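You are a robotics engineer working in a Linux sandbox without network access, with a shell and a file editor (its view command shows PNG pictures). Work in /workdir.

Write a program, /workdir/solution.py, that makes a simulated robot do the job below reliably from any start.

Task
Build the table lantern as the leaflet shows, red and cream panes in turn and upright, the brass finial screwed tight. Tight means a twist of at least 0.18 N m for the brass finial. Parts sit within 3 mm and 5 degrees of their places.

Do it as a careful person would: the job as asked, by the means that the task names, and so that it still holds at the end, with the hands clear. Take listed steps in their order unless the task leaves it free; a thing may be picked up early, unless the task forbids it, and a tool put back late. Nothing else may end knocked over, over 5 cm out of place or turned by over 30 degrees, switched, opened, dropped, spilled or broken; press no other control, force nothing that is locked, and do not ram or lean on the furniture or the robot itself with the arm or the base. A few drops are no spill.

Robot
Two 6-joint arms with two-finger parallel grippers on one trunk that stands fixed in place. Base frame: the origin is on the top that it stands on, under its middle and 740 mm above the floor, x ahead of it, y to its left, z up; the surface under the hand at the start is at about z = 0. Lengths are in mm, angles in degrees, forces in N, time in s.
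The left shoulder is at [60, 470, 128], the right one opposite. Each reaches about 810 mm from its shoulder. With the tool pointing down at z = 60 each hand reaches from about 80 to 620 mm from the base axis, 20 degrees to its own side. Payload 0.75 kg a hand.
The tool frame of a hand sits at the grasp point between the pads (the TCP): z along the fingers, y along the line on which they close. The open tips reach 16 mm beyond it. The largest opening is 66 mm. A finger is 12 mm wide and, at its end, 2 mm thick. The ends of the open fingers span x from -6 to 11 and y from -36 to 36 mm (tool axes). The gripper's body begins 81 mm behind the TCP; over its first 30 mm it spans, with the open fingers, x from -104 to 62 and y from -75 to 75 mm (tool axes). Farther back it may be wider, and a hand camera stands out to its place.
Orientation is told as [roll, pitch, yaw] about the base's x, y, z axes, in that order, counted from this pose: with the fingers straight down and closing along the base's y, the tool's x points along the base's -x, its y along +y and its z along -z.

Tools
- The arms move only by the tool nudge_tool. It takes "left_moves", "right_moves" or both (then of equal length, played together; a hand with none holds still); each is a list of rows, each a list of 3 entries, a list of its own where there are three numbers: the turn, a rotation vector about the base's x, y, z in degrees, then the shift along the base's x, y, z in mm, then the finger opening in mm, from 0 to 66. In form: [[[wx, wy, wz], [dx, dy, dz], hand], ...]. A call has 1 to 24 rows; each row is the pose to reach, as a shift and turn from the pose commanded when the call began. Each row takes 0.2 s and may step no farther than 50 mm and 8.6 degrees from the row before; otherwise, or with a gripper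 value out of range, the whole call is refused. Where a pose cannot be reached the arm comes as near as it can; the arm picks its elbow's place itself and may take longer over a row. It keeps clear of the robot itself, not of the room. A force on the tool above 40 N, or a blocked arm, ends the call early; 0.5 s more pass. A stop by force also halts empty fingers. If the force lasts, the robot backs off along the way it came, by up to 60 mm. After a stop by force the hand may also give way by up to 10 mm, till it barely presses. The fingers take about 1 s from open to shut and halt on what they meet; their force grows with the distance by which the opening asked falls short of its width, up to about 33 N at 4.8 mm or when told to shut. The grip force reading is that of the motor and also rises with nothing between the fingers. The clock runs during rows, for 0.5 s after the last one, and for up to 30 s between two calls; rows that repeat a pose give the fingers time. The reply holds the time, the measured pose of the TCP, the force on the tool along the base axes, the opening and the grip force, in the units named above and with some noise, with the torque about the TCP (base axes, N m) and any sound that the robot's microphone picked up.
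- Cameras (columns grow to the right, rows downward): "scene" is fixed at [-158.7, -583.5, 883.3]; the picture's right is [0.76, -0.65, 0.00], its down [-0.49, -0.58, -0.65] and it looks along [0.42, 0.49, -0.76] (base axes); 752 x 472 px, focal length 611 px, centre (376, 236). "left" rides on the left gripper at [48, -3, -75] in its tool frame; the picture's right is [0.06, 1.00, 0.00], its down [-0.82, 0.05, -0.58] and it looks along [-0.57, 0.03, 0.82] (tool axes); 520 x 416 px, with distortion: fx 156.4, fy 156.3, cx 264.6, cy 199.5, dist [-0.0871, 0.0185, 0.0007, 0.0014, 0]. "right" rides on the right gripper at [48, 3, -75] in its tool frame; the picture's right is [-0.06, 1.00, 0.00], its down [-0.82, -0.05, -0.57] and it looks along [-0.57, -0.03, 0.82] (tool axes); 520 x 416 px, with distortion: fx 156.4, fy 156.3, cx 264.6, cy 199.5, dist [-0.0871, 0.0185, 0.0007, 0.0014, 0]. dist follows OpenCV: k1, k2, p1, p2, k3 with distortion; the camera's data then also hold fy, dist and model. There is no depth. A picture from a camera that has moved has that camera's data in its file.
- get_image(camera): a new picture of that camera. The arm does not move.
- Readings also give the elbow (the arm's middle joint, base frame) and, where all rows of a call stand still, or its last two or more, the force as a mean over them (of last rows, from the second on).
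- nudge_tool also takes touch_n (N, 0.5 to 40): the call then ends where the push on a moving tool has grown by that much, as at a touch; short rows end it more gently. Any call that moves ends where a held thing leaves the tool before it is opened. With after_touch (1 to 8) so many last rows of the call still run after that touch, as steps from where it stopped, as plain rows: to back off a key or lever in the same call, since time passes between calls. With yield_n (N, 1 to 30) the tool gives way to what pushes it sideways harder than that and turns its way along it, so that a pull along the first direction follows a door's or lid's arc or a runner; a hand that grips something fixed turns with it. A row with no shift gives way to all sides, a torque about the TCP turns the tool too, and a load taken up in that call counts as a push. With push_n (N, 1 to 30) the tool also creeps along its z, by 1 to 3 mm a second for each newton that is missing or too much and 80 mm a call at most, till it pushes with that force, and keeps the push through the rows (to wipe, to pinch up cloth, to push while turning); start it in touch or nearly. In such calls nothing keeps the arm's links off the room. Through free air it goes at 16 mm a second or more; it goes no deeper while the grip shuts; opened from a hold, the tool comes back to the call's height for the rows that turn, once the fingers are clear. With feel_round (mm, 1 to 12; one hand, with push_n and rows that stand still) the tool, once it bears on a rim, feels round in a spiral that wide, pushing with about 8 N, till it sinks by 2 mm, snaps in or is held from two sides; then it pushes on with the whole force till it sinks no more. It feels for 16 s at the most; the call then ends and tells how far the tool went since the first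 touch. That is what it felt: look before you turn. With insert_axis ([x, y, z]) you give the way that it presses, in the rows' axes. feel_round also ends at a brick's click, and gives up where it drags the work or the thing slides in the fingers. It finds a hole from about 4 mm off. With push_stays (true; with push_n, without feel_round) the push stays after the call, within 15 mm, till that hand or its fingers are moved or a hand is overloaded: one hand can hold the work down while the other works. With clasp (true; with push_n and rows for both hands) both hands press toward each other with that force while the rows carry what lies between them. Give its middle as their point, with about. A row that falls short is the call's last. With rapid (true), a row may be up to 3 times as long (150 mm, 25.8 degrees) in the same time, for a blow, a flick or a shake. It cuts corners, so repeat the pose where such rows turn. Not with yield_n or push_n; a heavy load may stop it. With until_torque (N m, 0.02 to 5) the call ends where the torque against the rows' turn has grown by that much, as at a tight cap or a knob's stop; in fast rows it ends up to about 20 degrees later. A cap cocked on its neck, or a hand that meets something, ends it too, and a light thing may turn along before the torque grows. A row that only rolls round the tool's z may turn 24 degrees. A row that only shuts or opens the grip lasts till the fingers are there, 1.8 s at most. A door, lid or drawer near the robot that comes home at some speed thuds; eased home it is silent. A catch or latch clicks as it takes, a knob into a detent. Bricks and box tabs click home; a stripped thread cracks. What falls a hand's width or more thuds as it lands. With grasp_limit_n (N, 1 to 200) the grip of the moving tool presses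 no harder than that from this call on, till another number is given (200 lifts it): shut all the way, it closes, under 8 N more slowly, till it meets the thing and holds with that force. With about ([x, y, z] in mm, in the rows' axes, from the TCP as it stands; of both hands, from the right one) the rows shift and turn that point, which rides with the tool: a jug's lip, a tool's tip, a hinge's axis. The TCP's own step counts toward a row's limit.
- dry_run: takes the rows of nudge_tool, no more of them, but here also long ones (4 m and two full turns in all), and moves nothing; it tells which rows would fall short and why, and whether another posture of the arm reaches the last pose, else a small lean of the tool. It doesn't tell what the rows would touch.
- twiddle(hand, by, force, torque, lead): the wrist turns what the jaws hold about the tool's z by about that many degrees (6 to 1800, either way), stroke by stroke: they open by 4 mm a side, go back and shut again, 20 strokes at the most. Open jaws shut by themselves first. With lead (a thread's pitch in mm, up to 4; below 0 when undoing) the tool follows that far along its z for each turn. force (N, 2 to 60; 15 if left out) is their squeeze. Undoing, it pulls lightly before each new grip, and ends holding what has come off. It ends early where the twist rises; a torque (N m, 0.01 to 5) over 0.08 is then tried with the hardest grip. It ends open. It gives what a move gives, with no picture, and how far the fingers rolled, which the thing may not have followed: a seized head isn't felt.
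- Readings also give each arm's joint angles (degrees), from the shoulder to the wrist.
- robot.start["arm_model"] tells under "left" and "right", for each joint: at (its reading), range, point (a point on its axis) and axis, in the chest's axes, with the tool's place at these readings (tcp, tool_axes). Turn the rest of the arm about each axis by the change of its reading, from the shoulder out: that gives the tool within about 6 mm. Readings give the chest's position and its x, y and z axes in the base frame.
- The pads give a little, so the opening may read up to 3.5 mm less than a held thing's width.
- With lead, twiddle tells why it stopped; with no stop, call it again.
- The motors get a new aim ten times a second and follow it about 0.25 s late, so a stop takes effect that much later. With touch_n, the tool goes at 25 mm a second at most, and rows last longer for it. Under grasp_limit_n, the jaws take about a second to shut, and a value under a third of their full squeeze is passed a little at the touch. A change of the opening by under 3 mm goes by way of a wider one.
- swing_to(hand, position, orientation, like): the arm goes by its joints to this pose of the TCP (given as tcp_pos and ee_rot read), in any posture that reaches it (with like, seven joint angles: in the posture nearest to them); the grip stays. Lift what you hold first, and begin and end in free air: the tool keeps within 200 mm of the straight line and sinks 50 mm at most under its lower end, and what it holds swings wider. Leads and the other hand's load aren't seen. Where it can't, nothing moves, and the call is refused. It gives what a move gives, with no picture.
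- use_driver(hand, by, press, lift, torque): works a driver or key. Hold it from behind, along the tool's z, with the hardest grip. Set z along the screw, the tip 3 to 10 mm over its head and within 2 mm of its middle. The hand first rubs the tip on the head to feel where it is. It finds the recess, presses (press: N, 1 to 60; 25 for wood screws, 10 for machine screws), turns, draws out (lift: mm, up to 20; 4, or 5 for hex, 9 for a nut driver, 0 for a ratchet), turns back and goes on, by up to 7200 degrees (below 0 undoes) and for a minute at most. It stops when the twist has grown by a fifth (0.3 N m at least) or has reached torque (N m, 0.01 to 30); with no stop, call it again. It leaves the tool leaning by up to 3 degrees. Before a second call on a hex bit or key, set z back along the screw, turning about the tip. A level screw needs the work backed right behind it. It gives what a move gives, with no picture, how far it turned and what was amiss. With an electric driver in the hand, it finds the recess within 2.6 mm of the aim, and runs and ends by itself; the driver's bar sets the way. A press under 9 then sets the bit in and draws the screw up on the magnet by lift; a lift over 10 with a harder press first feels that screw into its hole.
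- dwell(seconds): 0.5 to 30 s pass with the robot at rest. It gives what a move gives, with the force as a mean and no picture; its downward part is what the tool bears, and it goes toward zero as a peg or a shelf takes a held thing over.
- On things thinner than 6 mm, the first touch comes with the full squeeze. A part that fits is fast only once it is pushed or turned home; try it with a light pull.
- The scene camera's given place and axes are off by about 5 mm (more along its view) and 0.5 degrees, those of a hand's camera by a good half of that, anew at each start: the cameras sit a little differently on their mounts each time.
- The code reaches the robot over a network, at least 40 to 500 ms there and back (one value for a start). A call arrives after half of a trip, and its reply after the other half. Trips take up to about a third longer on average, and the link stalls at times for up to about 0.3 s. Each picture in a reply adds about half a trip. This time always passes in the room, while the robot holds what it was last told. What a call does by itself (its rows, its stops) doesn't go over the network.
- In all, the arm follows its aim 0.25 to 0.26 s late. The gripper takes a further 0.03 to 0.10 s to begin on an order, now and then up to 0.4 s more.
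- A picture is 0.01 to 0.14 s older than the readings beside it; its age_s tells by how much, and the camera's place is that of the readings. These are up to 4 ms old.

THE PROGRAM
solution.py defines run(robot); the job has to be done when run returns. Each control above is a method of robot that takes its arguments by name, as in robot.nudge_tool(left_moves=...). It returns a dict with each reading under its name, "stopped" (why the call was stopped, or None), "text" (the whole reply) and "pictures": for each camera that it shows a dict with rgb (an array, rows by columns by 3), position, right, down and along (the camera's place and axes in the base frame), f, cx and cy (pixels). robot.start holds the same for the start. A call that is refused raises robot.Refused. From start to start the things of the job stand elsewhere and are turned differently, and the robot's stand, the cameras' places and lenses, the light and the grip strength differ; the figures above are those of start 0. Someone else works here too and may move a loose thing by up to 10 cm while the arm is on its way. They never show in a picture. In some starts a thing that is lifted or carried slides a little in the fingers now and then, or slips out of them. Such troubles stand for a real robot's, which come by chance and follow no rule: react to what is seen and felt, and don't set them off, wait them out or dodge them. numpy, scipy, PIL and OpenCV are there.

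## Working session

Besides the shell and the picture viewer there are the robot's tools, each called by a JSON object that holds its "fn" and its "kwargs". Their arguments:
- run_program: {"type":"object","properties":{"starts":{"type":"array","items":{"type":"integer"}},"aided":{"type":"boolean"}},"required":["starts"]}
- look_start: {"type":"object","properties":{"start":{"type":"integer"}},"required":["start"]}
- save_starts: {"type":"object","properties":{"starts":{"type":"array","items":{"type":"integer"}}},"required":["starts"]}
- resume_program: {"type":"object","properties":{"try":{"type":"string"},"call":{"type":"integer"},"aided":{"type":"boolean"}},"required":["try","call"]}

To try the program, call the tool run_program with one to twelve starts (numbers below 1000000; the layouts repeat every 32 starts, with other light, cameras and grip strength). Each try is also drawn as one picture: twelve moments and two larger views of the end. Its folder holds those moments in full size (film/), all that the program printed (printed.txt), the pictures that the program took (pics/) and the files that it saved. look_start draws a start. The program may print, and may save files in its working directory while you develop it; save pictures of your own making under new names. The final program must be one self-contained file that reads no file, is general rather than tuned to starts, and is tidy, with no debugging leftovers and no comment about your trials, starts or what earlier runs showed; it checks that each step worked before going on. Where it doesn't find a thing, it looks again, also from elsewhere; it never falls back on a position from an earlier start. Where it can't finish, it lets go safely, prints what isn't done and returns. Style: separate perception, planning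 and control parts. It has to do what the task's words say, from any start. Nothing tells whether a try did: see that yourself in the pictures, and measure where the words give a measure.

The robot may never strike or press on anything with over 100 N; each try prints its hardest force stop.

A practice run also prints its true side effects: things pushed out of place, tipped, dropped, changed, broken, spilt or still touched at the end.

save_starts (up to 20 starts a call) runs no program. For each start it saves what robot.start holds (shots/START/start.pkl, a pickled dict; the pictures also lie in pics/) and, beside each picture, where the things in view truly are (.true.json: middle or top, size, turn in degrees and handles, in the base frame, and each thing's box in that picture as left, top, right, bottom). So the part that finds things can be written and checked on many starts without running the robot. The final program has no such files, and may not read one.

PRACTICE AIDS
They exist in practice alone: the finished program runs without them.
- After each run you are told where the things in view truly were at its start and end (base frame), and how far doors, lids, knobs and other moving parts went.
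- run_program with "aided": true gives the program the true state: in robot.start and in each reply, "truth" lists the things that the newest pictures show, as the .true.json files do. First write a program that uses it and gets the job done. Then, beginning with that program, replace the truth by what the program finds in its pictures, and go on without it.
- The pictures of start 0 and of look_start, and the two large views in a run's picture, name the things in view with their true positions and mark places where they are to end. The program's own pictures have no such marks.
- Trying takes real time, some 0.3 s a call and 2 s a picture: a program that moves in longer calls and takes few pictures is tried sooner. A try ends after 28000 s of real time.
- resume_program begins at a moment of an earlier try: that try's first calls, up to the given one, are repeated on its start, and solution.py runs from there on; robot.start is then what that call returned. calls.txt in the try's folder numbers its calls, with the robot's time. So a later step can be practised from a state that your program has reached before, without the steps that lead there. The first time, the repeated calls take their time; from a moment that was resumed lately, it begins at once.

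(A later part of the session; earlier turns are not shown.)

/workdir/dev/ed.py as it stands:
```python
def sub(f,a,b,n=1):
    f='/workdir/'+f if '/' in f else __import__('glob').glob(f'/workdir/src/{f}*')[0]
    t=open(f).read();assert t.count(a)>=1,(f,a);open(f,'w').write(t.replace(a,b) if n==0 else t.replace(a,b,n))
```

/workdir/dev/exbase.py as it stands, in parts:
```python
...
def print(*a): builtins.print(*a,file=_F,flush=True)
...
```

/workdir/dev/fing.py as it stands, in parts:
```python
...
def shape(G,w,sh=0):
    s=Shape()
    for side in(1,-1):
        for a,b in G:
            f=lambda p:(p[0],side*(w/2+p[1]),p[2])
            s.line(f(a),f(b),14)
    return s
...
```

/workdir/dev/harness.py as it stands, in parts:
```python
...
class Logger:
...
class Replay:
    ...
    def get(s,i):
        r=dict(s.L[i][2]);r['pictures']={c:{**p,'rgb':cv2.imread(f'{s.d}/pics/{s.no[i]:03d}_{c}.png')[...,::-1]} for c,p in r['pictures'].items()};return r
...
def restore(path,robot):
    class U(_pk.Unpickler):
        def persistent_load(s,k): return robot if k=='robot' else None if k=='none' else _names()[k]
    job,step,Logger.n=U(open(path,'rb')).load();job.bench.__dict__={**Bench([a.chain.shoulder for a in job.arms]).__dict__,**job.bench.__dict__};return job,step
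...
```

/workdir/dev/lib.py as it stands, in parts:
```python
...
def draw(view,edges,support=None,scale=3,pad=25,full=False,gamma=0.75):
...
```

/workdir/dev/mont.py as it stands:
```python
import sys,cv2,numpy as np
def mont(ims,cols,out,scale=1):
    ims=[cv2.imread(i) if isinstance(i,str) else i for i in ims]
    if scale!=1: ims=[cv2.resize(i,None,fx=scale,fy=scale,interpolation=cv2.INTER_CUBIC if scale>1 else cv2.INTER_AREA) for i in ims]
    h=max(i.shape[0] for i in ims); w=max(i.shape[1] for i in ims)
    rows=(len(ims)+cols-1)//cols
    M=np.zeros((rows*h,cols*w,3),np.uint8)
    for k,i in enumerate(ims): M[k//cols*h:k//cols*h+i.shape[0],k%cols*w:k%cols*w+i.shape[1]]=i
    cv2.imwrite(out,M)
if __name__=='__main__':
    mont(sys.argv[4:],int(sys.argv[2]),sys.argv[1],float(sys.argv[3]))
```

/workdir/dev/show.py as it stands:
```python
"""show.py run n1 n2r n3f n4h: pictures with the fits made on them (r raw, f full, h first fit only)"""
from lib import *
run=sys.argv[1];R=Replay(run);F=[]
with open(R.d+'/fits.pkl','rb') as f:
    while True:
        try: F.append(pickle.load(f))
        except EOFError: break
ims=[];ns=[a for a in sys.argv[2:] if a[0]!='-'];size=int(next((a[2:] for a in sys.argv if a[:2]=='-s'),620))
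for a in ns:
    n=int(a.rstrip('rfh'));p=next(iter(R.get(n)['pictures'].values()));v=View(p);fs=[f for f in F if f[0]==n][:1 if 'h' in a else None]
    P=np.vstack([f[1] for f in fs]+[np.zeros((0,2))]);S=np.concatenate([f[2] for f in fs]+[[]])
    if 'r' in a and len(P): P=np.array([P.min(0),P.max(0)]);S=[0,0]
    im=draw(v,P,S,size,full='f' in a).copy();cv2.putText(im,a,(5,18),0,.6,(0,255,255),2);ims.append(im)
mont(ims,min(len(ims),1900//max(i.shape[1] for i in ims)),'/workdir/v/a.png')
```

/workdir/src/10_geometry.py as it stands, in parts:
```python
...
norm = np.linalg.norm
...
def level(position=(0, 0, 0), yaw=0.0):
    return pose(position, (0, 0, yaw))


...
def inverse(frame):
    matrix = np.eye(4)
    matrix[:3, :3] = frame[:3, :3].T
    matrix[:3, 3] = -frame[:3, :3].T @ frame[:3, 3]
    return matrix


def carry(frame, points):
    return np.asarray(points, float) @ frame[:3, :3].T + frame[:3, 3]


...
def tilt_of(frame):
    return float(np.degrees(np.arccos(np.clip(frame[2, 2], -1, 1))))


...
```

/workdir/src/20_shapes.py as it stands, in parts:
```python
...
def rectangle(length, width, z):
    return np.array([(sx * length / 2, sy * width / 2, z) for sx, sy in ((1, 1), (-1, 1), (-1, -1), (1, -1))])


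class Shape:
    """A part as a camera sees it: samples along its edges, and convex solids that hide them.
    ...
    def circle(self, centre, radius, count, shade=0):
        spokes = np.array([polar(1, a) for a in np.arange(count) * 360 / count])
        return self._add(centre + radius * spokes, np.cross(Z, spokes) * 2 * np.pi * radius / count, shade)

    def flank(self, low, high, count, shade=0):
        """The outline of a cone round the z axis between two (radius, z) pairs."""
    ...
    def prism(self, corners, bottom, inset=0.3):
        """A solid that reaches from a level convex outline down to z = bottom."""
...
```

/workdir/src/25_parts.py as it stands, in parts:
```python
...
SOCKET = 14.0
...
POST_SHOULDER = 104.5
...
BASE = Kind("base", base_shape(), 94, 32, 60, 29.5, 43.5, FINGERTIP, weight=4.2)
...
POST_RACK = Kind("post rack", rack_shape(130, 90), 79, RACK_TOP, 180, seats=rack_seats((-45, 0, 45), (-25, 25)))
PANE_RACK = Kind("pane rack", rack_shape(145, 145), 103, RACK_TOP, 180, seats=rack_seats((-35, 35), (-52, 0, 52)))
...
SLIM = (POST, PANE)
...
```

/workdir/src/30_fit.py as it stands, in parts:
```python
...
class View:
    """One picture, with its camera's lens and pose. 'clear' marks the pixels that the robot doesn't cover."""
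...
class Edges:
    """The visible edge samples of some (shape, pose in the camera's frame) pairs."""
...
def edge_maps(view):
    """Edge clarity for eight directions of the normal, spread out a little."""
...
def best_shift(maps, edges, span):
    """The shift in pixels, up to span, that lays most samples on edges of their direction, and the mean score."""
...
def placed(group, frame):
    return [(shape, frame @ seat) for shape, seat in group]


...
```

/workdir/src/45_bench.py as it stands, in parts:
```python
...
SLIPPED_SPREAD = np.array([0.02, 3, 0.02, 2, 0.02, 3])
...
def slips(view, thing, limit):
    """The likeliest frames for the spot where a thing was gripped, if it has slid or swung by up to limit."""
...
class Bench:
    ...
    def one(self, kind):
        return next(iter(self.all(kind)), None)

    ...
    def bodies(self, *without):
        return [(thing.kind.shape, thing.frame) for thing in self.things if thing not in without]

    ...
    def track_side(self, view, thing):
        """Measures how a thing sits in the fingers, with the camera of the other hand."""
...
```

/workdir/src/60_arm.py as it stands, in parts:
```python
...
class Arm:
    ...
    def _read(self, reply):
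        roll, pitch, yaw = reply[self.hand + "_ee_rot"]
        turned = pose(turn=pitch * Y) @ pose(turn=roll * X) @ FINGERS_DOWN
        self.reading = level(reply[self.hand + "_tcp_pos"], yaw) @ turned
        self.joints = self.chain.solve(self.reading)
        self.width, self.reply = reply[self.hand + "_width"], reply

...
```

{"fn": "run_program", "kwargs": {"starts": [110,111,112,113,114,115,116,117,118,119], "aided": true}}

```text
start 110: the program ran to its end; ended at 1270 s after 674 calls; force stops 0; side effects: none; picture: runs/019_start110/film.png
truly, at the start (base frame, mm): battery candle middle [143.0, 126.0, 28.0], turned -19.0 degrees; amber shade middle [516.0, 113.0, 33.0], turned -157.0 degrees; lantern post middle [210.0, 489.0, 63.0], turned 67.0 degrees; red pane middle [204.0, -72.0, 58.0], turned -112.0 degrees; lantern post middle [192.0, 448.0, 63.0], turned 67.0 degrees; cream pane middle [177.0, -137.0, 58.0], turned -112.0 degrees; lantern post middle [174.0, 406.0, 63.0], turned 67.0 degrees; red pane middle [252.0, -92.0, 58.0], turned -112.0 degrees; lantern post middle [256.0, 469.0, 63.0], turned 67.0 degrees; cream pane middle [225.0, -157.0, 58.0], turned -112.0 degrees; lantern post middle [238.0, 428.0, 63.0], turned 67.0 degrees; red pane middle [300.0, -112.0, 58.0], turned -112.0 degrees; lantern post middle [220.0, 386.0, 63.0], turned 67.0 degrees; cream pane middle [273.0, -177.0, 58.0], turned -112.0 degrees; crown frame middle [482.0, 415.0, 29.0], turned 81.0 degrees; green roof middle [453.0, -218.0, 21.0], turned -104.0 degrees
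truly, at the end (base frame, mm): lantern post middle [333.0, 68.0, 67.0], turned 27.0 degrees; lantern post middle [308.0, 2.0, 67.0], turned 1.0 degrees; lantern post middle [219.0, 110.0, 67.0], turned 86.0 degrees; red pane middle [320.0, 35.0, 62.0], turned -110.0 degrees; lantern post middle [195.0, 45.0, 67.0], turned -36.0 degrees; cream pane middle [207.0, 77.0, 62.0], turned -110.0 degrees; lantern post middle [239.0, -9.0, 67.0], turned -22.0 degrees; red pane middle [217.0, 17.0, 62.0], turned -50.0 degrees; cream pane middle [273.0, -1.0, 62.0], turned -170.0 degrees; green roof middle [264.0, 57.0, 141.0], turned -50.0 degrees; brass finial middle [264.0, 57.0, 181.0], turned 83.0 degrees; post rack middle [214.0, 438.0, 10.0], turned -113.0 degrees; pane rack middle [238.0, -126.0, 10.0], turned -113.0 degrees
The lantern is built.

start 111: the program ran to its end; ended at 732 s after 349 calls; force stops 0; side effects: none; picture: runs/019_start111/film.png
truly, at the start (base frame, mm): battery candle middle [337.0, 218.0, 28.0], turned 153.0 degrees; amber shade middle [42.0, -223.0, 33.0], turned -41.0 degrees; lantern post middle [77.0, 292.0, 63.0], turned 122.0 degrees; red pane middle [151.0, -176.0, 58.0], turned -91.0 degrees; lantern post middle [101.0, 253.0, 63.0], turned 122.0 degrees; cream pane middle [150.0, -246.0, 58.0], turned -91.0 degrees; lantern post middle [125.0, 215.0, 63.0], turned 122.0 degrees; red pane middle [203.0, -178.0, 58.0], turned -91.0 degrees; lantern post middle [119.0, 318.0, 63.0], turned 122.0 degrees; cream pane middle [202.0, -248.0, 58.0], turned -91.0 degrees; lantern post middle [143.0, 280.0, 63.0], turned 122.0 degrees; red pane middle [255.0, -179.0, 58.0], turned -91.0 degrees; lantern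 post middle [167.0, 242.0, 63.0], turned 122.0 degrees; cream pane middle [254.0, -249.0, 58.0], turned -91.0 degrees; crown frame middle [297.0, 340.0, 29.0], turned -179.0 degrees; green roof middle [375.0, -140.0, 21.0], turned -90.0 degrees
truly, at the end (base frame, mm): battery candle middle [207.0, -16.0, 52.0], turned 141.0 degrees; amber shade middle [42.0, -222.0, 33.0], turned -42.0 degrees; lantern post middle [77.0, 292.0, 63.0], turned 122.0 degrees; red pane middle [151.0, -176.0, 58.0], turned -91.0 degrees; lantern post middle [101.0, 253.0, 63.0], turned 122.0 degrees; cream pane middle [150.0, -246.0, 58.0], turned -91.0 degrees; lantern post middle [125.0, 215.0, 63.0], turned 122.0 degrees; red pane middle [203.0, -178.0, 58.0], turned -91.0 degrees; lantern post middle [119.0, 318.0, 63.0], turned 122.0 degrees; cream pane middle [202.0, -248.0, 58.0], turned -91.0 degrees; lantern post middle [143.0, 280.0, 63.0], turned 122.0 degrees; red pane middle [255.0, -179.0, 58.0], turned -91.0 degrees; lantern post middle [167.0, 242.0, 63.0], turned 122.0 degrees; cream pane middle [254.0, -249.0, 58.0], turned -91.0 degrees; crown frame middle [297.0, 340.0, 29.0], turned -179.0 degrees; green roof middle [375.0, -140.0, 21.0], turned -90.0 degrees
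Stopped, because the base is not where it was.
Not done. shade: 0 of 1 in place; post: 0 of 6 in place; pane: 0 of 6 in place; crown frame: 0 of 1 in place; roof: 0 of 1 in place; finial: 0 of 1 in place; finial: not felt to be tight.

start 112: the program ran to its end; ended at 1179 s after 611 calls; force stops 0; side effects: none; picture: runs/019_start112/film.png
truly, at the start (base frame, mm): battery candle middle [108.0, 142.0, 28.0], turned -16.0 degrees; amber shade middle [396.0, 109.0, 33.0], turned -98.0 degrees; lantern post middle [233.0, 370.0, 63.0], turned 88.0 degrees; red pane middle [112.0, -183.0, 58.0], turned -91.0 degrees; lantern post middle [231.0, 326.0, 63.0], turned 88.0 degrees; cream pane middle [111.0, -253.0, 58.0], turned -91.0 degrees; lantern post middle [229.0, 281.0, 63.0], turned 88.0 degrees; red pane middle [164.0, -184.0, 58.0], turned -91.0 degrees; lantern post middle [283.0, 368.0, 63.0], turned 88.0 degrees; cream pane middle [163.0, -254.0, 58.0], turned -91.0 degrees; lantern post middle [281.0, 323.0, 63.0], turned 88.0 degrees; red pane middle [216.0, -185.0, 58.0], turned -91.0 degrees; lantern post middle [279.0, 278.0, 63.0], turned 88.0 degrees; cream pane middle [215.0, -255.0, 58.0], turned -91.0 degrees; crown frame middle [421.0, 336.0, 29.0], turned 75.0 degrees; green roof middle [389.0, -176.0, 21.0], turned -125.0 degrees
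truly, at the end (base frame, mm): lantern post middle [252.0, -77.0, 67.0], turned 18.0 degrees; lantern post middle [276.0, -11.0, 67.0], turned 127.0 degrees; cream pane middle [263.0, -44.0, 62.0], turned -110.0 degrees; lantern post middle [183.0, -89.0, 67.0], turned 6.0 degrees; cream pane middle [160.0, -62.0, 62.0], turned -50.0 degrees; lantern post middle [138.0, -35.0, 67.0], turned 51.0 degrees; red pane middle [217.0, -83.0, 62.0], turned -170.0 degrees; green roof middle [206.0, -23.0, 141.0], turned -111.0 degrees; brass finial middle [207.0, -23.0, 181.0], turned -21.0 degrees; post rack middle [254.0, 326.0, 10.0], turned -93.0 degrees; pane rack middle [162.0, -220.0, 10.0], turned -91.0 degrees
The lantern is built.

start 113: the program ran to its end; ended at 886 s after 467 calls; force stops 0; side effects: none; picture: runs/019_start113/film.png
truly, at the start (base frame, mm): battery candle middle [4.0, 288.0, 28.0], turned 94.0 degrees; amber shade middle [-66.0, -135.0, 33.0], turned 91.0 degrees; lantern post middle [117.0, 324.0, 63.0], turned 84.0 degrees; red pane middle [139.0, -192.0, 58.0], turned -87.0 degrees; lantern post middle [112.0, 280.0, 63.0], turned 84.0 degrees; cream pane middle [143.0, -262.0, 58.0], turned -87.0 degrees; lantern post middle [107.0, 235.0, 63.0], turned 84.0 degrees; red pane middle [191.0, -189.0, 58.0], turned -87.0 degrees; lantern post middle [167.0, 319.0, 63.0], turned 84.0 degrees; cream pane middle [195.0, -259.0, 58.0], turned -87.0 degrees; lantern post middle [162.0, 274.0, 63.0], turned 84.0 degrees; red pane middle [243.0, -186.0, 58.0], turned -87.0 degrees; lantern post middle [157.0, 229.0, 63.0], turned 84.0 degrees; cream pane middle [247.0, -256.0, 58.0], turned -87.0 degrees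; crown frame middle [362.0, 227.0, 29.0], turned 15.0 degrees; green roof middle [380.0, -203.0, 21.0], turned -88.0 degrees
truly, at the end (base frame, mm): battery candle middle [211.0, -19.0, 52.0], turned 165.0 degrees; amber shade middle [211.0, -19.0, 57.0], turned 11.0 degrees; lantern post middle [166.0, 34.0, 67.0], turned 101.0 degrees; red pane middle [139.0, -192.0, 58.0], turned -87.0 degrees; lantern post middle [113.0, 281.0, 63.0], turned 85.0 degrees; cream pane middle [143.0, -262.0, 58.0], turned -87.0 degrees; lantern post middle [235.0, 47.0, 67.0], turned 86.0 degrees; red pane middle [191.0, -189.0, 58.0], turned -87.0 degrees; lantern post middle [168.0, 320.0, 63.0], turned 84.0 degrees; cream pane middle [195.0, -259.0, 58.0], turned -87.0 degrees; lantern post middle [112.0, 302.0, 27.0], turned 64.0 degrees; red pane middle [243.0, -186.0, 58.0], turned -87.0 degrees; lantern post middle [280.0, -6.0, 67.0], turned 161.0 degrees; cream pane middle [247.0, -256.0, 58.0], turned -87.0 degrees; crown frame middle [362.0, 227.0, 29.0], turned 15.0 degrees; green roof middle [380.0, -203.0, 21.0], turned -88.0 degrees
Stopped, because the post is not where it was.
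Not done. post: 3 of 6 in place; pane: 0 of 6 in place; crown frame: 0 of 1 in place; roof: 0 of 1 in place; finial: 0 of 1 in place; finial: not felt to be tight.

start 114: the program ran to its end; ended at 1121 s after 632 calls; force stops 0; side effects: none; picture: runs/019_start114/film.png
truly, at the start (base frame, mm): battery candle middle [82.0, 217.0, 28.0], turned 155.0 degrees; amber shade middle [389.0, 44.0, 33.0], turned 67.0 degrees; lantern post middle [179.0, 425.0, 63.0], turned 98.0 degrees; red pane middle [112.0, -29.0, 58.0], turned -86.0 degrees; lantern post middle [185.0, 380.0, 63.0], turned 98.0 degrees; cream pane middle [118.0, -99.0, 58.0], turned -86.0 degrees; lantern post middle [192.0, 336.0, 63.0], turned 98.0 degrees; red pane middle [164.0, -25.0, 58.0], turned -86.0 degrees; lantern post middle [228.0, 432.0, 63.0], turned 98.0 degrees; cream pane middle [169.0, -95.0, 58.0], turned -86.0 degrees; lantern post middle [235.0, 388.0, 63.0], turned 98.0 degrees; red pane middle [216.0, -21.0, 58.0], turned -86.0 degrees; lantern post middle [241.0, 343.0, 63.0], turned 98.0 degrees; cream pane middle [221.0, -91.0, 58.0], turned -86.0 degrees; crown frame middle [436.0, 508.0, 29.0], turned -100.0 degrees; green roof middle [391.0, -172.0, 21.0], turned 77.0 degrees
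truly, at the end (base frame, mm): lantern post middle [155.0, 54.0, 67.0], turned 56.0 degrees; red pane middle [134.0, 82.0, 62.0], turned -50.0 degrees; lantern post middle [224.0, 66.0, 67.0], turned 0.0 degrees; lantern post middle [110.0, 107.0, 67.0], turned 95.0 degrees; cream pane middle [189.0, 60.0, 62.0], turned -170.0 degrees; green roof middle [178.0, 119.0, 141.0], turned 130.0 degrees; brass finial middle [179.0, 120.0, 181.0], turned 152.0 degrees; post rack middle [208.0, 385.0, 10.0], turned -82.0 degrees; lantern base middle [179.0, 120.0, 16.0], turned -50.0 degrees
The lantern is built.

start 115: the program ran to its end; ended at 1313 s after 735 calls; force stops 0; side effects: none; picture: runs/019_start115/film.png
truly, at the start (base frame, mm): battery candle middle [29.0, 182.0, 28.0], turned -167.0 degrees; amber shade middle [71.0, -175.0, 33.0], turned -51.0 degrees; lantern post middle [170.0, 407.0, 63.0], turned 83.0 degrees; red pane middle [192.0, -155.0, 58.0], turned -91.0 degrees; lantern post middle [165.0, 363.0, 63.0], turned 83.0 degrees; cream pane middle [191.0, -225.0, 58.0], turned -91.0 degrees; lantern post middle [159.0, 318.0, 63.0], turned 83.0 degrees; red pane middle [244.0, -156.0, 58.0], turned -91.0 degrees; lantern post middle [220.0, 402.0, 63.0], turned 83.0 degrees; cream pane middle [243.0, -226.0, 58.0], turned -91.0 degrees; lantern post middle [214.0, 357.0, 63.0], turned 83.0 degrees; red pane middle [296.0, -157.0, 58.0], turned -91.0 degrees; lantern post middle [209.0, 312.0, 63.0], turned 83.0 degrees; cream pane middle [295.0, -227.0, 58.0], turned -91.0 degrees; crown frame middle [410.0, 423.0, 29.0], turned 104.0 degrees; green roof middle [439.0, -205.0, 21.0], turned -95.0 degrees
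truly, at the end (base frame, mm): lantern post middle [247.0, -63.0, 67.0], turned 35.0 degrees; lantern post middle [274.0, 2.0, 67.0], turned 109.0 degrees; lantern post middle [161.0, 47.0, 67.0], turned 94.0 degrees; red pane middle [261.0, -31.0, 62.0], turned -112.0 degrees; lantern post middle [178.0, -73.0, 67.0], turned 4.0 degrees; cream pane middle [213.0, -68.0, 62.0], turned -172.0 degrees; lantern post middle [135.0, -18.0, 67.0], turned 49.0 degrees; red pane middle [157.0, -45.0, 62.0], turned -52.0 degrees; cream pane middle [148.0, 15.0, 62.0], turned -112.0 degrees; green roof middle [204.0, -8.0, 141.0], turned -113.0 degrees; brass finial middle [204.0, -8.0, 181.0], turned 130.0 degrees; post rack middle [187.0, 361.0, 10.0], turned -96.0 degrees; pane rack middle [244.0, -191.0, 10.0], turned -91.0 degrees
The lantern is built.

start 116: the program ran to its end; ended at 1140 s after 655 calls; force stops 0; side effects: none; picture: runs/019_start116/film.png
truly, at the start (base frame, mm): battery candle middle [223.0, 392.0, 28.0], turned -102.0 degrees; amber shade middle [519.0, -32.0, 33.0], turned -55.0 degrees; lantern post middle [132.0, 288.0, 63.0], turned 74.0 degrees; red pane middle [184.0, -173.0, 58.0], turned -72.0 degrees; lantern post middle [120.0, 244.0, 63.0], turned 74.0 degrees; cream pane middle [206.0, -240.0, 58.0], turned -72.0 degrees; lantern post middle [107.0, 201.0, 63.0], turned 74.0 degrees; red pane middle [233.0, -157.0, 58.0], turned -72.0 degrees; lantern post middle [180.0, 274.0, 63.0], turned 74.0 degrees; cream pane middle [256.0, -223.0, 58.0], turned -72.0 degrees; lantern post middle [168.0, 231.0, 63.0], turned 74.0 degrees; red pane middle [283.0, -140.0, 58.0], turned -72.0 degrees;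 lantern post middle [155.0, 188.0, 63.0], turned 74.0 degrees; cream pane middle [305.0, -207.0, 58.0], turned -72.0 degrees; crown frame middle [397.0, 296.0, 29.0], turned -104.0 degrees; green roof middle [466.0, -202.0, 21.0], turned -99.0 degrees
truly, at the end (base frame, mm): lantern post middle [260.0, -66.0, 67.0], turned 49.0 degrees; lantern post middle [191.0, -79.0, 67.0], turned 93.0 degrees; red pane middle [269.0, -33.0, 62.0], turned -110.0 degrees; lantern post middle [283.0, 0.0, 67.0], turned 32.0 degrees; cream pane middle [224.0, -70.0, 62.0], turned -170.0 degrees; lantern post middle [145.0, -26.0, 67.0], turned 51.0 degrees; red pane middle [168.0, -52.0, 62.0], turned -50.0 degrees; green roof middle [215.0, -13.0, 141.0], turned -109.0 degrees; brass finial middle [215.0, -13.0, 181.0], turned 118.0 degrees; post rack middle [143.0, 241.0, 10.0], turned -106.0 degrees; pane rack middle [244.0, -191.0, 10.0], turned -72.0 degrees
The lantern is built.

start 117: the program ran to its end; ended at 243 s after 105 calls; force stops 0; side effects: none; picture: runs/019_start117/film.png
truly, at the start (base frame, mm): battery candle middle [61.0, 119.0, 28.0], turned -94.0 degrees; amber shade middle [419.0, -25.0, 33.0], turned 136.0 degrees; lantern post middle [111.0, 325.0, 63.0], turned 115.0 degrees; red pane middle [94.0, -198.0, 58.0], turned -70.0 degrees; lantern post middle [130.0, 284.0, 63.0], turned 115.0 degrees; cream pane middle [118.0, -263.0, 58.0], turned -70.0 degrees; lantern post middle [149.0, 243.0, 63.0], turned 115.0 degrees; red pane middle [143.0, -180.0, 58.0], turned -70.0 degrees; lantern post middle [156.0, 346.0, 63.0], turned 115.0 degrees; cream pane middle [167.0, -246.0, 58.0], turned -70.0 degrees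; lantern post middle [175.0, 305.0, 63.0], turned 115.0 degrees; red pane middle [191.0, -162.0, 58.0], turned -70.0 degrees; lantern post middle [194.0, 264.0, 63.0], turned 115.0 degrees; cream pane middle [215.0, -228.0, 58.0], turned -70.0 degrees; crown frame middle [371.0, 294.0, 29.0], turned -36.0 degrees; green roof middle [401.0, -184.0, 21.0], turned -88.0 degrees
truly, at the end (base frame, mm): battery candle middle [61.0, 119.0, 28.0], turned -94.0 degrees; amber shade middle [419.0, -25.0, 33.0], turned 136.0 degrees; lantern post middle [111.0, 325.0, 63.0], turned 115.0 degrees; red pane middle [94.0, -198.0, 58.0], turned -70.0 degrees; lantern post middle [130.0, 284.0, 63.0], turned 115.0 degrees; cream pane middle [118.0, -263.0, 58.0], turned -70.0 degrees; lantern post middle [149.0, 243.0, 63.0], turned 115.0 degrees; red pane middle [143.0, -180.0, 58.0], turned -70.0 degrees; cream pane middle [167.0, -246.0, 58.0], turned -70.0 degrees; lantern post middle [175.0, 305.0, 63.0], turned 115.0 degrees; red pane middle [191.0, -162.0, 58.0], turned -70.0 degrees; lantern post middle [194.0, 264.0, 63.0], turned 115.0 degrees; cream pane middle [215.0, -228.0, 58.0], turned -70.0 degrees; crown frame middle [371.0, 294.0, 29.0], turned -36.0 degrees; green roof middle [401.0, -184.0, 21.0], turned -88.0 degrees; brass finial middle [417.0, 88.0, 19.0], turned -23.0 degrees
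Stopped, because not found on the table: roof.
Not done. candle: 0 of 1 in place; shade: 0 of 1 in place; post: 0 of 6 in place; pane: 0 of 6 in place; crown frame: 0 of 1 in place; roof: 0 of 1 in place; finial: 0 of 1 in place; finial: not felt to be tight.

start 118: the program ran to its end; ended at 1377 s after 765 calls; force stops 0; side effects: none; picture: runs/019_start118/film.png
truly, at the start (base frame, mm): battery candle middle [93.0, 174.0, 28.0], turned -47.0 degrees; amber shade middle [420.0, 82.0, 33.0], turned -87.0 degrees; lantern post middle [237.0, 419.0, 63.0], turned 71.0 degrees; red pane middle [94.0, -190.0, 58.0], turned -87.0 degrees; lantern post middle [222.0, 376.0, 63.0], turned 71.0 degrees; cream pane middle [98.0, -260.0, 58.0], turned -87.0 degrees; lantern post middle [208.0, 334.0, 63.0], turned 71.0 degrees; red pane middle [146.0, -187.0, 58.0], turned -87.0 degrees; lantern post middle [284.0, 403.0, 63.0], turned 71.0 degrees; cream pane middle [150.0, -257.0, 58.0], turned -87.0 degrees; lantern post middle [270.0, 360.0, 63.0], turned 71.0 degrees; red pane middle [198.0, -185.0, 58.0], turned -87.0 degrees; lantern post middle [255.0, 317.0, 63.0], turned 71.0 degrees; cream pane middle [202.0, -255.0, 58.0], turned -87.0 degrees; crown frame middle [447.0, 289.0, 29.0], turned -85.0 degrees; green roof middle [407.0, -187.0, 21.0], turned -85.0 degrees
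truly, at the end (base frame, mm): lantern post middle [252.0, -76.0, 67.0], turned 1.0 degrees; lantern post middle [277.0, -10.0, 67.0], turned 127.0 degrees; cream pane middle [265.0, -43.0, 62.0], turned -110.0 degrees; red pane middle [218.0, -82.0, 62.0], turned -170.0 degrees; lantern post middle [183.0, -87.0, 67.0], turned 31.0 degrees; cream pane middle [161.0, -60.0, 62.0], turned -50.0 degrees; lantern post middle [139.0, -33.0, 67.0], turned 65.0 degrees; red pane middle [151.0, 0.0, 62.0], turned -111.0 degrees; green roof middle [208.0, -22.0, 141.0], turned -51.0 degrees; brass finial middle [208.0, -22.0, 181.0], turned 85.0 degrees; post rack middle [243.0, 370.0, 10.0], turned -109.0 degrees; pane rack middle [148.0, -224.0, 10.0], turned -87.0 degrees
The lantern is built.

start 119: the program ran to its end; ended at 1423 s after 659 calls; force stops 0; side effects: none; picture: runs/019_start119/film.png
truly, at the start (base frame, mm): battery candle middle [169.0, 263.0, 28.0], turned 85.0 degrees; amber shade middle [303.0, -26.0, 33.0], turned 149.0 degrees; lantern post middle [185.0, 429.0, 63.0], turned 121.0 degrees; red pane middle [187.0, -195.0, 58.0], turned -64.0 degrees; lantern post middle [208.0, 390.0, 63.0], turned 121.0 degrees; cream pane middle [218.0, -258.0, 58.0], turned -64.0 degrees; lantern post middle [232.0, 352.0, 63.0], turned 121.0 degrees; red pane middle [234.0, -172.0, 58.0], turned -64.0 degrees; lantern post middle [228.0, 454.0, 63.0], turned 126.0 degrees; cream pane middle [265.0, -235.0, 58.0], turned -64.0 degrees; lantern post middle [251.0, 416.0, 63.0], turned 121.0 degrees; red pane middle [281.0, -149.0, 58.0], turned -64.0 degrees; lantern post middle [275.0, 378.0, 63.0], turned 121.0 degrees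; cream pane middle [312.0, -212.0, 58.0], turned -64.0 degrees; crown frame middle [445.0, 457.0, 29.0], turned 162.0 degrees; green roof middle [469.0, -101.0, 21.0], turned -85.0 degrees
truly, at the end (base frame, mm): lantern post middle [256.0, -67.0, 67.0], turned 47.0 degrees; lantern post middle [187.0, -78.0, 67.0], turned 108.0 degrees; cream pane middle [268.0, -34.0, 62.0], turned -110.0 degrees; lantern post middle [281.0, -1.0, 67.0], turned 31.0 degrees; cream pane middle [166.0, -50.0, 62.0], turned -50.0 degrees; lantern post middle [142.0, -24.0, 67.0], turned 42.0 degrees; red pane middle [221.0, -73.0, 62.0], turned -170.0 degrees; green roof middle [211.0, -12.0, 141.0], turned -51.0 degrees; brass finial middle [211.0, -12.0, 181.0], turned -113.0 degrees; post rack middle [229.0, 404.0, 10.0], turned -59.0 degrees; pane rack middle [249.0, -204.0, 10.0], turned -64.0 degrees
The lantern is built.
```

```bash
cd /workdir/runs; grep -H -E "TROUBLE|STOPPED|TEXT|FOUND AGAIN|STAYED|TIGHTEN|INSPECT|fingers |MEM" 019*/out.txt | grep -v "STOPPED.*torque" | sed 's/019_start//;s/.out.txt//' | cut -c1-170 | awk -F: '{c[$1]++; if(c[$1]<=14) print}'
```

```text
110:#186 t363 fingers 0.58 [-0.    0.08  0.01 -4.08 -0.13 -0.91]
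110:#356 t671 fingers 0.36 [ 0.    0.03 -0.   -0.54  0.1  -0.35]
110:#405 t767 fingers 0.32 [ 0.    0.02 -0.   -0.61  0.03  0.88]
110:#503 t946 STAYED 0.04 827
110:#551 t1031 STAYED 0.0 965
110:#664 t1253 TIGHTEN [0.   0.1  0.28 0.33] 24.7
110:#671 t1261 INSPECT roof 120.87 0.45
110:#672 t1261 INSPECT finial 161.71 0.43
110:#674 t1270 MEM 175 CPU 52.06
111:#102 t220 TROUBLE the base is not where it was
111:#119 t256 FOUND AGAIN base [212.3  -11.71]
111:#161 t338 TROUBLE the base is not where it was
111:#185 t389 FOUND AGAIN base [212.3  -11.69]
111:#196 t412 TROUBLE the base is not where it was
111:#220 t463 FOUND AGAIN base [212.57 -11.5 ]
111:#231 t485 TROUBLE the base is not where it was
111:#255 t536 FOUND AGAIN base [212.3  -11.66]
111:#266 t558 TROUBLE the base is not where it was
111:#290 t610 FOUND AGAIN base [212.42 -12.09]
111:#301 t632 TROUBLE the base is not where it was
111:#325 t683 FOUND AGAIN base [212.42 -11.79]
111:#336 t705 TROUBLE the base is not where it was
111:#349 t732 MEM 193 CPU 36.71
112:#167 t334 fingers 0.67 [-0.    0.06  0.   -0.4  -0.21 -2.54]
112:#329 t637 fingers 0.47 [ 0.    0.04 -0.   -1.82 -0.05  1.59]
112:#442 t846 STAYED 0.01 760
112:#478 t911 STAYED 0.0 941
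112:#602 t1163 TIGHTEN [0.   0.14 0.22 0.31] 24.5
112:#608 t1171 INSPECT roof 121.35 0.4
112:#609 t1171 INSPECT finial 162.35 0.79
112:#611 t1179 MEM 180 CPU 49.49
113:#186 t362 fingers 0.65 [-0.01  0.06  0.01 -3.56 -0.23 -0.51]
113:#213 t417 fingers 0.64 [-0.    0.07  0.01 -3.65 -0.19 -0.82]
113:#239 t469 fingers 0.62 [-0.    0.05  0.01 -3.41 -0.17 -0.74]
113:#327 t627 fingers 0.59 [-0.    0.05  0.01 -3.45 -0.15 -0.46]
113:#327 t627 TROUBLE the post does not go into its place
113:#350 t673 fingers 0.59 [-0.    0.06  0.01 -3.48 -0.16 -0.43]
113:#374 t713 TROUBLE the post is not where it was
113:#382 t729 FOUND AGAIN post rack [133.93 279.  ]
113:#391 t747 TROUBLE the post is not where it was
113:#399 t762 FOUND AGAIN post rack [133.79 278.8 ]
113:#406 t776 TROUBLE the post is not where it was
113:#414 t792 FOUND AGAIN post rack [133.79 278.8 ]
113:#451 t852 TROUBLE the post is not where it was
113:#459 t868 FOUND AGAIN post rack [133.63 279.15]
114:#168 t309 fingers 0.32 [-0.   -0.   -0.    2.71 -0.1  -5.01]
114:#324 t566 fingers 0.68 [-0.    0.04  0.01 -6.32 -0.23 -2.68]
114:#405 t713 fingers 0.35 [0.   0.02 0.   2.37 0.02 2.3 ]
114:#470 t828 STAYED 0.0 644
114:#501 t882 STAYED 0.0 773
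114:#624 t1108 TIGHTEN [0.   0.04 0.1  0.14 0.16 0.25 0.27] 24.4
114:#629 t1114 INSPECT roof 120.96 0.48
114:#630 t1114 INSPECT finial 162.21 0.73
114:#632 t1121 MEM 177 CPU 50.01
115:#173 t326 fingers 0.64 [-0.    0.05  0.01 -2.3  -0.12  1.3 ]
115:#199 t379 fingers 0.64 [-0.    0.05  0.02 -1.82 -0.05  0.71]
115:#224 t431 fingers 0.61 [-0.    0.04  0.02 -2.15 -0.07 -0.67]
115:#249 t482 fingers 0.54 [-0.    0.04  0.01 -2.67 -0.04 -0.28]
115:#249 t482 TROUBLE the post does not go into its place
115:#426 t778 fingers 0.48 [ 0.    0.04 -0.01 -5.34 -0.05 -0.09]
115:#545 t979 STAYED 0.02 880
115:#582 t1040 STAYED 0.0 1031
115:#725 t1298 TIGHTEN [0.   0.16 0.26 0.37] 24.5
115:#732 t1305 INSPECT roof 120.02 0.63
115:#733 t1305 INSPECT finial 161.07 0.65
115:#735 t1313 MEM 178 CPU 56.19
116:#183 t340 fingers 0.56 [-0.    0.07  0.   -2.46 -0.13 -1.17]
116:#352 t619 fingers 0.32 [ 0.   -0.    0.    1.76  0.1  -0.58]
116:#456 t792 fingers 0.31 [ 0.    0.01  0.    1.3   0.1  -0.86]
116:#492 t855 STAYED 0.02 549
116:#525 t909 STAYED 0.0 627
116:#647 t1128 TIGHTEN [0.   0.13 0.18 0.19 0.19 0.19 0.28 0.27] 24.4
116:#652 t1133 INSPECT roof 120.74 0.21
116:#653 t1133 INSPECT finial 161.68 0.71
116:#655 t1140 MEM 177 CPU 51.5
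117:#105 t243 MEM 196 CPU 28.47
118:#173 t318 fingers 0.63 [-0.    0.09 -0.   -1.27 -0.17 -0.57]
118:#198 t371 fingers 0.6 [-0.    0.09 -0.   -1.06 -0.21  0.39]
118:#223 t423 fingers 0.58 [-0.    0.09 -0.   -1.43 -0.26  0.95]
118:#247 t472 fingers 0.58 [-0.    0.08  0.   -1.05 -0.16  0.53]
118:#247 t472 TROUBLE the post does not go into its place
118:#272 t522 fingers 0.54 [-0.    0.06 -0.   -1.33 -0.22  1.68]
118:#463 t844 fingers 0.46 [-0.    0.02 -0.   -1.82 -0.02 -1.6 ]
118:#573 t1032 TROUBLE the crown frame is not where it was
118:#582 t1049 FOUND AGAIN crown frame [465.64 351.37]
118:#598 t1078 STAYED 0.0 725
118:#635 t1140 STAYED 0.0 896
118:#756 t1363 TIGHTEN [0.   0.11 0.16 0.2  0.11 0.24 0.25 0.3 ] 24.3
118:#762 t1370 INSPECT roof 119.89 0.18
118:#763 t1370 INSPECT finial 161.3 1.21
119:#84 t204 TROUBLE the candle is not where it was
119:#93 t225 FOUND AGAIN candle [231.31 249.64]
119:#200 t446 fingers 0.57 [-0.    0.07  0.01 -1.96 -0.05  0.7 ]
119:#374 t811 fingers 0.42 [ 0.    0.02  0.    1.48 -0.    0.05]
119:#492 t1056 STAYED 0.0 483
119:#524 t1122 STAYED 0.0 567
119:#649 t1404 TIGHTEN [0.   0.05 0.2  0.21 0.29 0.35] 24.5
119:#656 t1414 INSPECT roof 120.61 0.47
119:#657 t1414 INSPECT finial 161.75 0.58
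119:#659 t1422 MEM 166 CPU 52.68
```

```bash
cd /workdir; grep -h -A2 -E " fingers " runs/019_start11[0358]/out.txt | grep -v "^--" | grep -v fingers | cut -c1-200 | head -40; python dev/show.py 019_start113 186f 186 213 -s620
```

```text
#186 t363 held post [0.51 0.52 0.49] 51 [ 0.    1.13 -0.    0.4  -0.   21.16]
#186 t363   TRUE [231.0, 58.0, 214.0] [157.0, 271.0] tilt 0 yaw 45.0 mine [234.79  60.86 193.31] 45.15
#356 t671 held pane [0.61 0.61 0.5 ] 62 [-0.    0.27  0.    1.61  0.    0.36]
#356 t671   TRUE [231.0, -63.0, 207.0] [155.0, 259.0] tilt 0 yaw 180.0 mine [236.33 -61.28 205.55] 0.11
#405 t767 held pane [0.48 0.47 0.37] 62 [-0.    0.23  0.    2.73  0.    3.56]
#405 t767   TRUE [230.0, -62.0, 202.0] [150.0, 254.0] tilt 0 yaw 180.0 mine [235.33 -59.78 200.83] 0.04
#186 t362 held post [0.41 0.49 0.39] 51 [-0.    0.06 -0.    0.8   0.   -6.75]
#186 t362   TRUE [239.0, 60.0, 213.0] [156.0, 270.0] tilt 0 yaw 135.0 mine [235.79  58.88 220.49] 134.81
#213 t417 held post [0.46 0.43 0.46] 51 [-0.    2.05  0.    0.39  0.   -0.36]
#213 t417   TRUE [237.0, 59.0, 212.0] [155.0, 270.0] tilt 3 yaw 135.0 mine [234.61  59.13 219.77] 134.91
#239 t469 held post [0.45 0.41 0.36] 51 [-0.    2.63  0.    1.3   0.   -4.96]
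#239 t469   TRUE [236.0, 60.0, 212.0] [155.0, 270.0] tilt 6 yaw 136.0 mine [233.13  59.78 223.9 ] 135.16
#327 t627 held post [0.4  0.39 0.46] 50 [-0.    0.19  0.    0.14  0.    4.63]
#327 t627   TRUE [239.0, 60.0, 213.0] [156.0, 270.0] tilt 2 yaw 145.0 mine [235.31  60.15 219.63] 134.99
#350 t673 held post [0.42 0.39 0.42] 51 [-0.   10.96  0.    0.39  0.   17.88]
#350 t673   TRUE [236.0, 61.0, 216.0] [158.0, 273.0] tilt 8 yaw 145.0 mine [231.29  59.9  203.83] 134.42
#173 t326 held post [0.56 0.57 0.56] 51 [-0.    0.45 -0.    0.31  0.   -7.43]
#173 t326   TRUE [233.0, 62.0, 212.0] [155.0, 269.0] tilt 0 yaw 133.0 mine [236.16  59.14 219.42] 134.87
#199 t379 held post [0.58 0.56 0.55] 51 [-0.    3.98  0.   -0.03  0.   -0.56]
#199 t379   TRUE [230.0, 63.0, 212.0] [154.0, 269.0] tilt 4 yaw 133.0 mine [234.83  60.08 218.9 ] 135.15
#224 t431 held post [0.58 0.57 0.57] 50 [-0.    2.94  0.   -0.07 -0.   -0.22]
#224 t431   TRUE [232.0, 63.0, 213.0] [155.0, 270.0] tilt 3 yaw 133.0 mine [235.53  60.42 218.84] 135.14
#249 t482 held post [0.62 0.62 0.52] 50 [ 0.    5.84 -0.    0.82  0.    6.77]
#249 t482   TRUE [230.0, 64.0, 213.0] [155.0, 270.0] tilt 5 yaw 131.0 mine [233.43  61.68 211.99] 134.99
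#426 t778 held pane [0.73 0.73 0.73] 63 [-0.    0.53 -0.    0.34  0.    1.13]
#426 t778   TRUE [232.0, -60.0, 206.0] [154.0, 258.0] tilt 1 yaw -179.0 mine [234.2  -59.76 204.84] -0.13
#173 t318 held post [0.52 0.53 0.51] 51 [-0.    0.76 -0.   -0.36  0.   -4.46]
#173 t318   TRUE [234.0, 61.0, 216.0] [159.0, 272.0] tilt 0 yaw 135.0 mine [235.47  60.88 219.54] 135.1
#198 t371 held post [0.55 0.51 0.51] 51 [-0.    0.86  0.    0.12  0.   -2.73]
#198 t371   TRUE [235.0, 61.0, 212.0] [155.0, 269.0] tilt 0 yaw 135.0 mine [236.43  60.11 219.19] 135.02
#223 t423 held post [0.52 0.5  0.51] 51 [-0.    1.85  0.    0.47  0.    1.07]
#223 t423   TRUE [233.0, 60.0, 212.0] [155.0, 269.0] tilt 1 yaw 135.0 mine [234.6   58.66 218.74] 134.91
#247 t472 held post [0.51 0.57 0.48] 51 [-0.    2.35  0.    0.02  0.   -1.83]
#247 t472   TRUE [235.0, 60.0, 211.0] [154.0, 269.0] tilt 3 yaw 136.0 mine [236.23  58.81 219.12] 134.94
#272 t522 held post [0.56 0.6  0.54] 51 [-0.    5.13  0.    0.62  0.    7.35]
#272 t522   TRUE [233.0, 61.0, 213.0] [155.0, 270.0] tilt 5 yaw 145.0 mine [234.33  59.22 213.33] 134.76
#463 t844 held pane [0.56 0.57 0.56] 62 [-0.    0.22 -0.    0.46  0.    0.62]
#463 t844   TRUE [232.0, -61.0, 207.0] [155.0, 259.0] tilt 0 yaw 179.0 mine [233.79 -60.56 204.6 ] 0.24
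```

View /workdir/v/a.png

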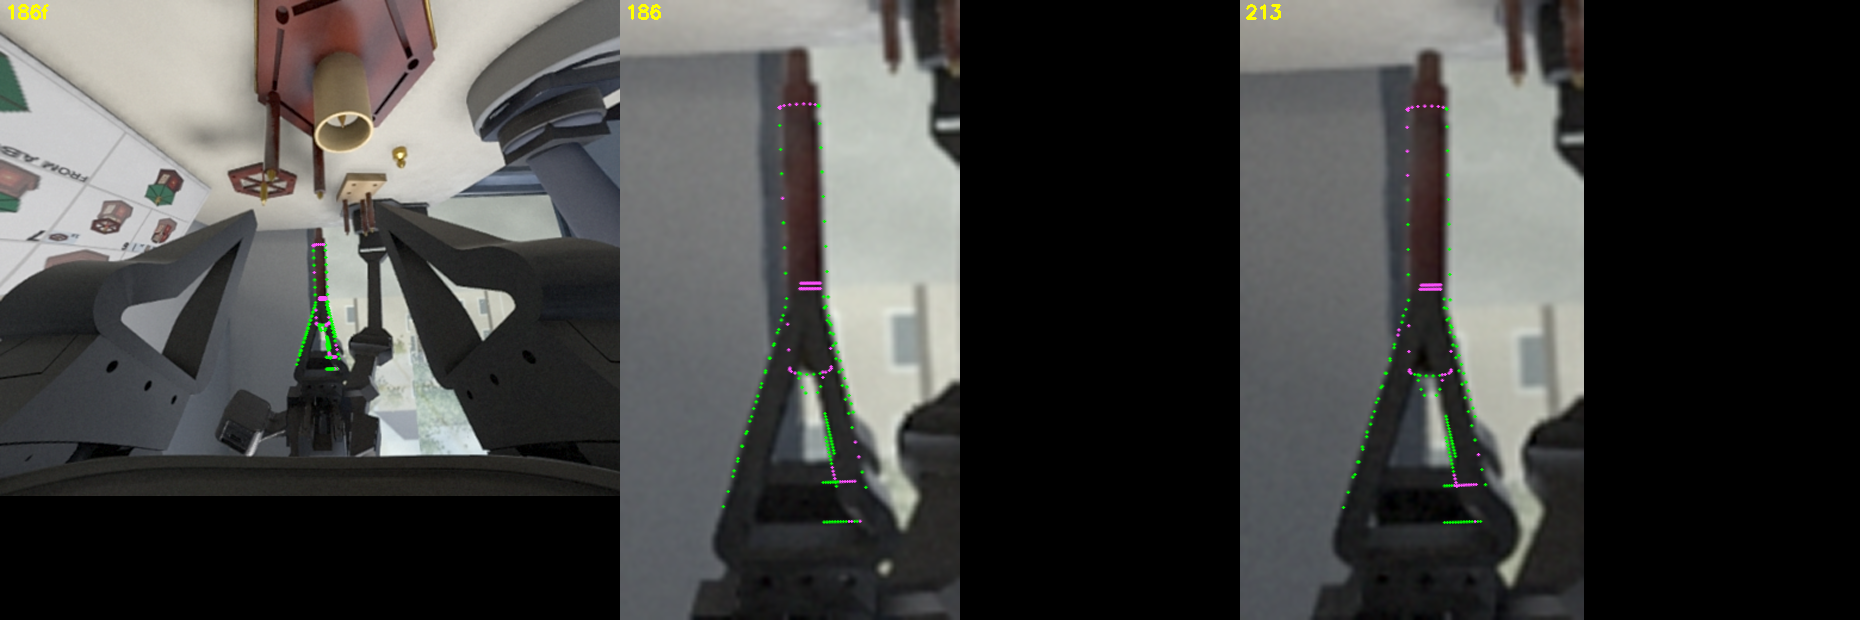

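```bash
cd /workdir/dev; cat > /tmp/e.py <<'EOF'
from ed import sub
sub('25_','''    return shape.flank((4.1, POST_SHOULDER)''','''    shape.flank((4.4, 2), (4.4, SOCKET), 6).circle(0 * Z, 3.6, 20)
    return shape.flank((4.1, POST_SHOULDER)''')
sub('45_','''        self._refit_held(view, thing, trials)
''','''        self._refit_held(view, thing, trials, self.bodies(thing))
''')
sub('45_','''        self._refit_held(view, thing, [(0, frame, SLIPPED_SPREAD) for frame in slips(view, thing, 24)])

    def _refit_held(self, view, thing, trials):''','''        finger = [(Shape().prism(rectangle(24, 60, 15) + 3 * X, -60), tool)]
        trials = [(0, frame, SLIPPED_SPREAD) for frame in slips(view, thing, 24, 2, finger)]
        self._refit_held(view, thing, [(-0.03, tool @ level(thing.kind.pad), SLIPPED_SPREAD), *trials], finger)

    def _refit_held(self, view, thing, trials, screens):''')
sub('45_','frame, spread, self.bodies(thing), (3, 2, 1.5)), handicap)','frame, spread, screens, (3, 2, 1.5)), handicap)')
sub('45_','def slips(view, thing, limit):','def slips(view, thing, limit, step, screens=()):')
sub('45_','range(-limit, limit + 1, 3)','range(-limit, limit + 1, step)')
sub('45_','''    frames.sort(key=lambda frame: -best_shift(edge_maps(view), Edges(view, placed(group, back @ frame)), 0)[1])''','''    maps, screens = edge_maps(view), placed(screens, back)
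    frames.sort(key=lambda frame: -best_shift(maps, Edges(view, placed(group, back @ frame), screens), 0)[1])''')
sub('45_','slips(view, thing, 12))','slips(view, thing, 12, 3))')
EOF
PYTHONPATH=. python /tmp/e.py; tail -22 lib.py; cat >> lib.py <<'EOF'
def loads(f):
    with open(f,'rb') as h:
        while True:
            try: yield pickle.load(h)
            except EOFError: return
_RC={}
def moment(run,n):
    """job and view as they stood when picture n was taken"""
    if run not in _RC: _RC.clear();_RC[run]=Replay(run),{v[0]:v for v in loads(f'/workdir/runs/{run}/views.pkl')}
    R,V=_RC[run];cks=sorted(int(f[2:-4]) for f in os.listdir(R.d) if f.startswith('ck'))
    job,_=restore(f'{R.d}/ck{max([c for c in cks if c<=n] or cks[:1])}.pkl',R);Logger.n=n
    _,p,clear,things=V[n];view=View(next(iter(R.get(n)['pictures'].values())));view.pose=p;view.clear=np.unpackbits(clear).reshape(view.clear.shape)>0
    last=next(R.L[i][2] for i in range(n,-1,-1) if 'left_tcp_pos' in R.L[i][2])
    for a in job.arms: a._read(last);a.cargo=None
    B=job.bench;base=B.one(BASE)
    for t,(name,f,hand) in zip(B.things,things):
        if t.kind in(BASE,POST_RACK,PANE_RACK): t.holder,t.seat=None,f
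    for t,(name,f,hand) in zip(B.things,things):
        h=job.arms[hand=='right'] if hand else None if t is base else base if norm((f-base.frame)[:2,3])<80 and f[2,3]>5 else t.holder if t.kind in SLIM else None
        t.holder,t.seat=h,(inverse(h.frame)@f if h else f)
        if hand: h.cargo=t
    return job,view,R.L[n][2].get('truth')
EOF
cat > side.py <<'EOF'
from lib import *
import lib,re
lib.dbg=lambda *a:(a[0]=='held') and o.append(a[2]);ims=[]
for run in sorted(os.path.basename(r) for p in sys.argv[1:] for r in glob.glob(f'/workdir/runs/{p}*')):
    for n in re.findall(r'#(\d+) t\d+ fingers',open(f'/workdir/runs/{run}/out.txt').read()):
        job,view,T=moment(run,int(n));t=next(a.cargo for a in job.arms if a.cargo);o=[];fs=[];lib.keep=lambda v,f:fs.append(f)
        job.bench.track_side(view,t);c=carry(t.frame,t.kind.height/2*Z)
        tr=min((x for x in T if t.kind.name in x['name']),key=lambda x:norm(x['centre']-c))
        print(run,n,t.kind.name,o[0],'err',c-tr['centre'],'tilt',tr['tilt'],round(tilt_of(t.frame),1))
        ims.append(draw(view,fs[-1].edges,fs[-1].support,300,pad=12))
mont(ims,10,'/workdir/v/a.png')
EOF
cd ..; python dev/side.py 019
```

```text
    for a in job.arms:
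        if not cal: a.calibration.errors[:]=0
    for n,h,q in pickle.load(open(R.d+'/survey.pkl','rb')):
        a=job.arms[h=='right'];v=View(R.get(n)['pictures'][h]);a.calibration.mask_fingers(v,66);v.pose=a.calibration.camera(q);v.n=n;V.append(v)
    n=0
    return job,V,View(R.get(n)['pictures']['scene'])
KN={k.name:k for k in list(globals().values()) if isinstance(k,Kind)}
class Holder: pass
def noted(run):
    """(n, view, bench, held thing) for each look"""
    R=Replay(run);job=job_at(R,0)
    with open(R.d+'/views.pkl','rb') as f:
        while True:
            try: n,P,clear,T=pickle.load(f)
            except EOFError: return
            def view(n=n,P=P,clear=clear):
                v=View(next(iter(R.get(n)['pictures'].values())));v.pose=P;v.clear=np.unpackbits(clear).reshape(v.clear.shape)>0;return v
            b=Bench([a.chain.shoulder for a in job.arms]);held=None
            for k,F,h in T:
                t=Thing(KN[k],F);b.things.append(t)
                if h: held=t;t.holder=Holder();t.holder.frame=P@inverse(job.arms[h=='right'].calibration.mount);t.seat=inverse(t.holder.frame)@F
            yield n,view,b,held
019_start110 186 post [0.75 0.66 0.65 0.63] err [4.43 2.84 0.  ] tilt 0 0.5
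019_start110 356 pane [0.68 0.68 0.67 0.62] err [ 5.64  1.73 -0.59] tilt 0 0.3
019_start110 405 pane [0.5  0.53 0.52 0.41] err [ 5.33  2.22 -2.69] tilt 0 0.6
019_start112 167 post [0.81 0.81 0.82 0.82] err [3.21 3.34 0.34] tilt 0 0.2
019_start112 329 pane [0.62 0.62 0.62 0.62] err [ 0.64  3.14 -1.47] tilt 0 0.3
019_start113 186 post [0.68 0.68 0.68 0.67] err [-3.06 -1.12 -0.05] tilt 0 1.0
019_start113 213 post [0.49 0.66 0.67 0.66] err [-2.3   0.14  0.3 ] tilt 3 3.7
019_start113 239 post [0.33 0.73 0.73 0.73] err [-2.8  -0.16  0.59] tilt 6 5.9
019_start113 327 post [0.42 0.71 0.72 0.71] err [-3.52  0.15  0.47] tilt 2 2.0
019_start113 350 post [0.36 0.76 0.76 0.75] err [-3.5  -1.15 -0.2 ] tilt 8 7.7
019_start114 168 post [0.33 0.27 0.29 0.25] err [ 0.85  1.68 -2.42] tilt 0 0.3
019_start114 324 pane [0.56 0.47 0.45 0.45] err [5.36 1.76 0.79] tilt 0 0.6
019_start114 405 pane [0.73 0.73 0.73 0.72] err [2.85 2.39 2.13] tilt 0 0.7
019_start115 173 post [0.78 0.77 0.77 0.77] err [ 3.17 -2.86  1.14] tilt 0 0.1
019_start115 199 post [0.55 0.84 0.83 0.84] err [ 4.13 -2.91  0.13] tilt 4 4.5
019_start115 224 post [0.77 0.83 0.82 0.83] err [ 3.07 -2.56 -0.22] tilt 3 3.5
019_start115 249 post [0.2  0.85 0.85 0.84] err [ 3.36 -2.34  0.36] tilt 5 5.4
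019_start115 426 pane [0.8  0.8  0.8  0.79] err [ 2.28  0.24 -1.57] tilt 1 0.7
019_start116 183 post [0.84 0.84 0.84 0.84] err [-4.39  3.5  -0.09] tilt 0 0.7
019_start116 352 pane [0.69 0.69 0.69 0.69] err [-2.76  2.09 -1.29] tilt 0 0.1
019_start116 456 pane [0.62 0.62 0.62 0.62] err [-2.97  1.78  0.12] tilt 0 0.3
019_start118 173 post [0.77 0.57 0.57 0.57] err [ 1.61 -0.14 -0.24] tilt 0 0.2
019_start118 198 post [0.72 0.57 0.56 0.57] err [ 1.08 -0.9   0.78] tilt 0 0.1
019_start118 223 post [0.53 0.65 0.65 0.66] err [  0.42  -1.35 -11.89] tilt 1 4.6
019_start118 247 post [0.57 0.63 0.62 0.64] err [  0.29  -1.17 -12.1 ] tilt 3 3.9
019_start118 272 post [0.38 0.68 0.69 0.68] err [ 1.42 -1.77  0.11] tilt 5 4.9
019_start118 463 pane [0.58 0.58 0.58 0.58] err [ 2.33  0.44 -0.98] tilt 0 0.4
019_start119 200 post [0.72 0.72 0.72 0.72] err [-1.75  2.11 -0.46] tilt 0 0.1
019_start119 374 pane [0.68 0.68 0.61 0.68] err [-0.66  2.78 -0.95] tilt 1 0.9
```

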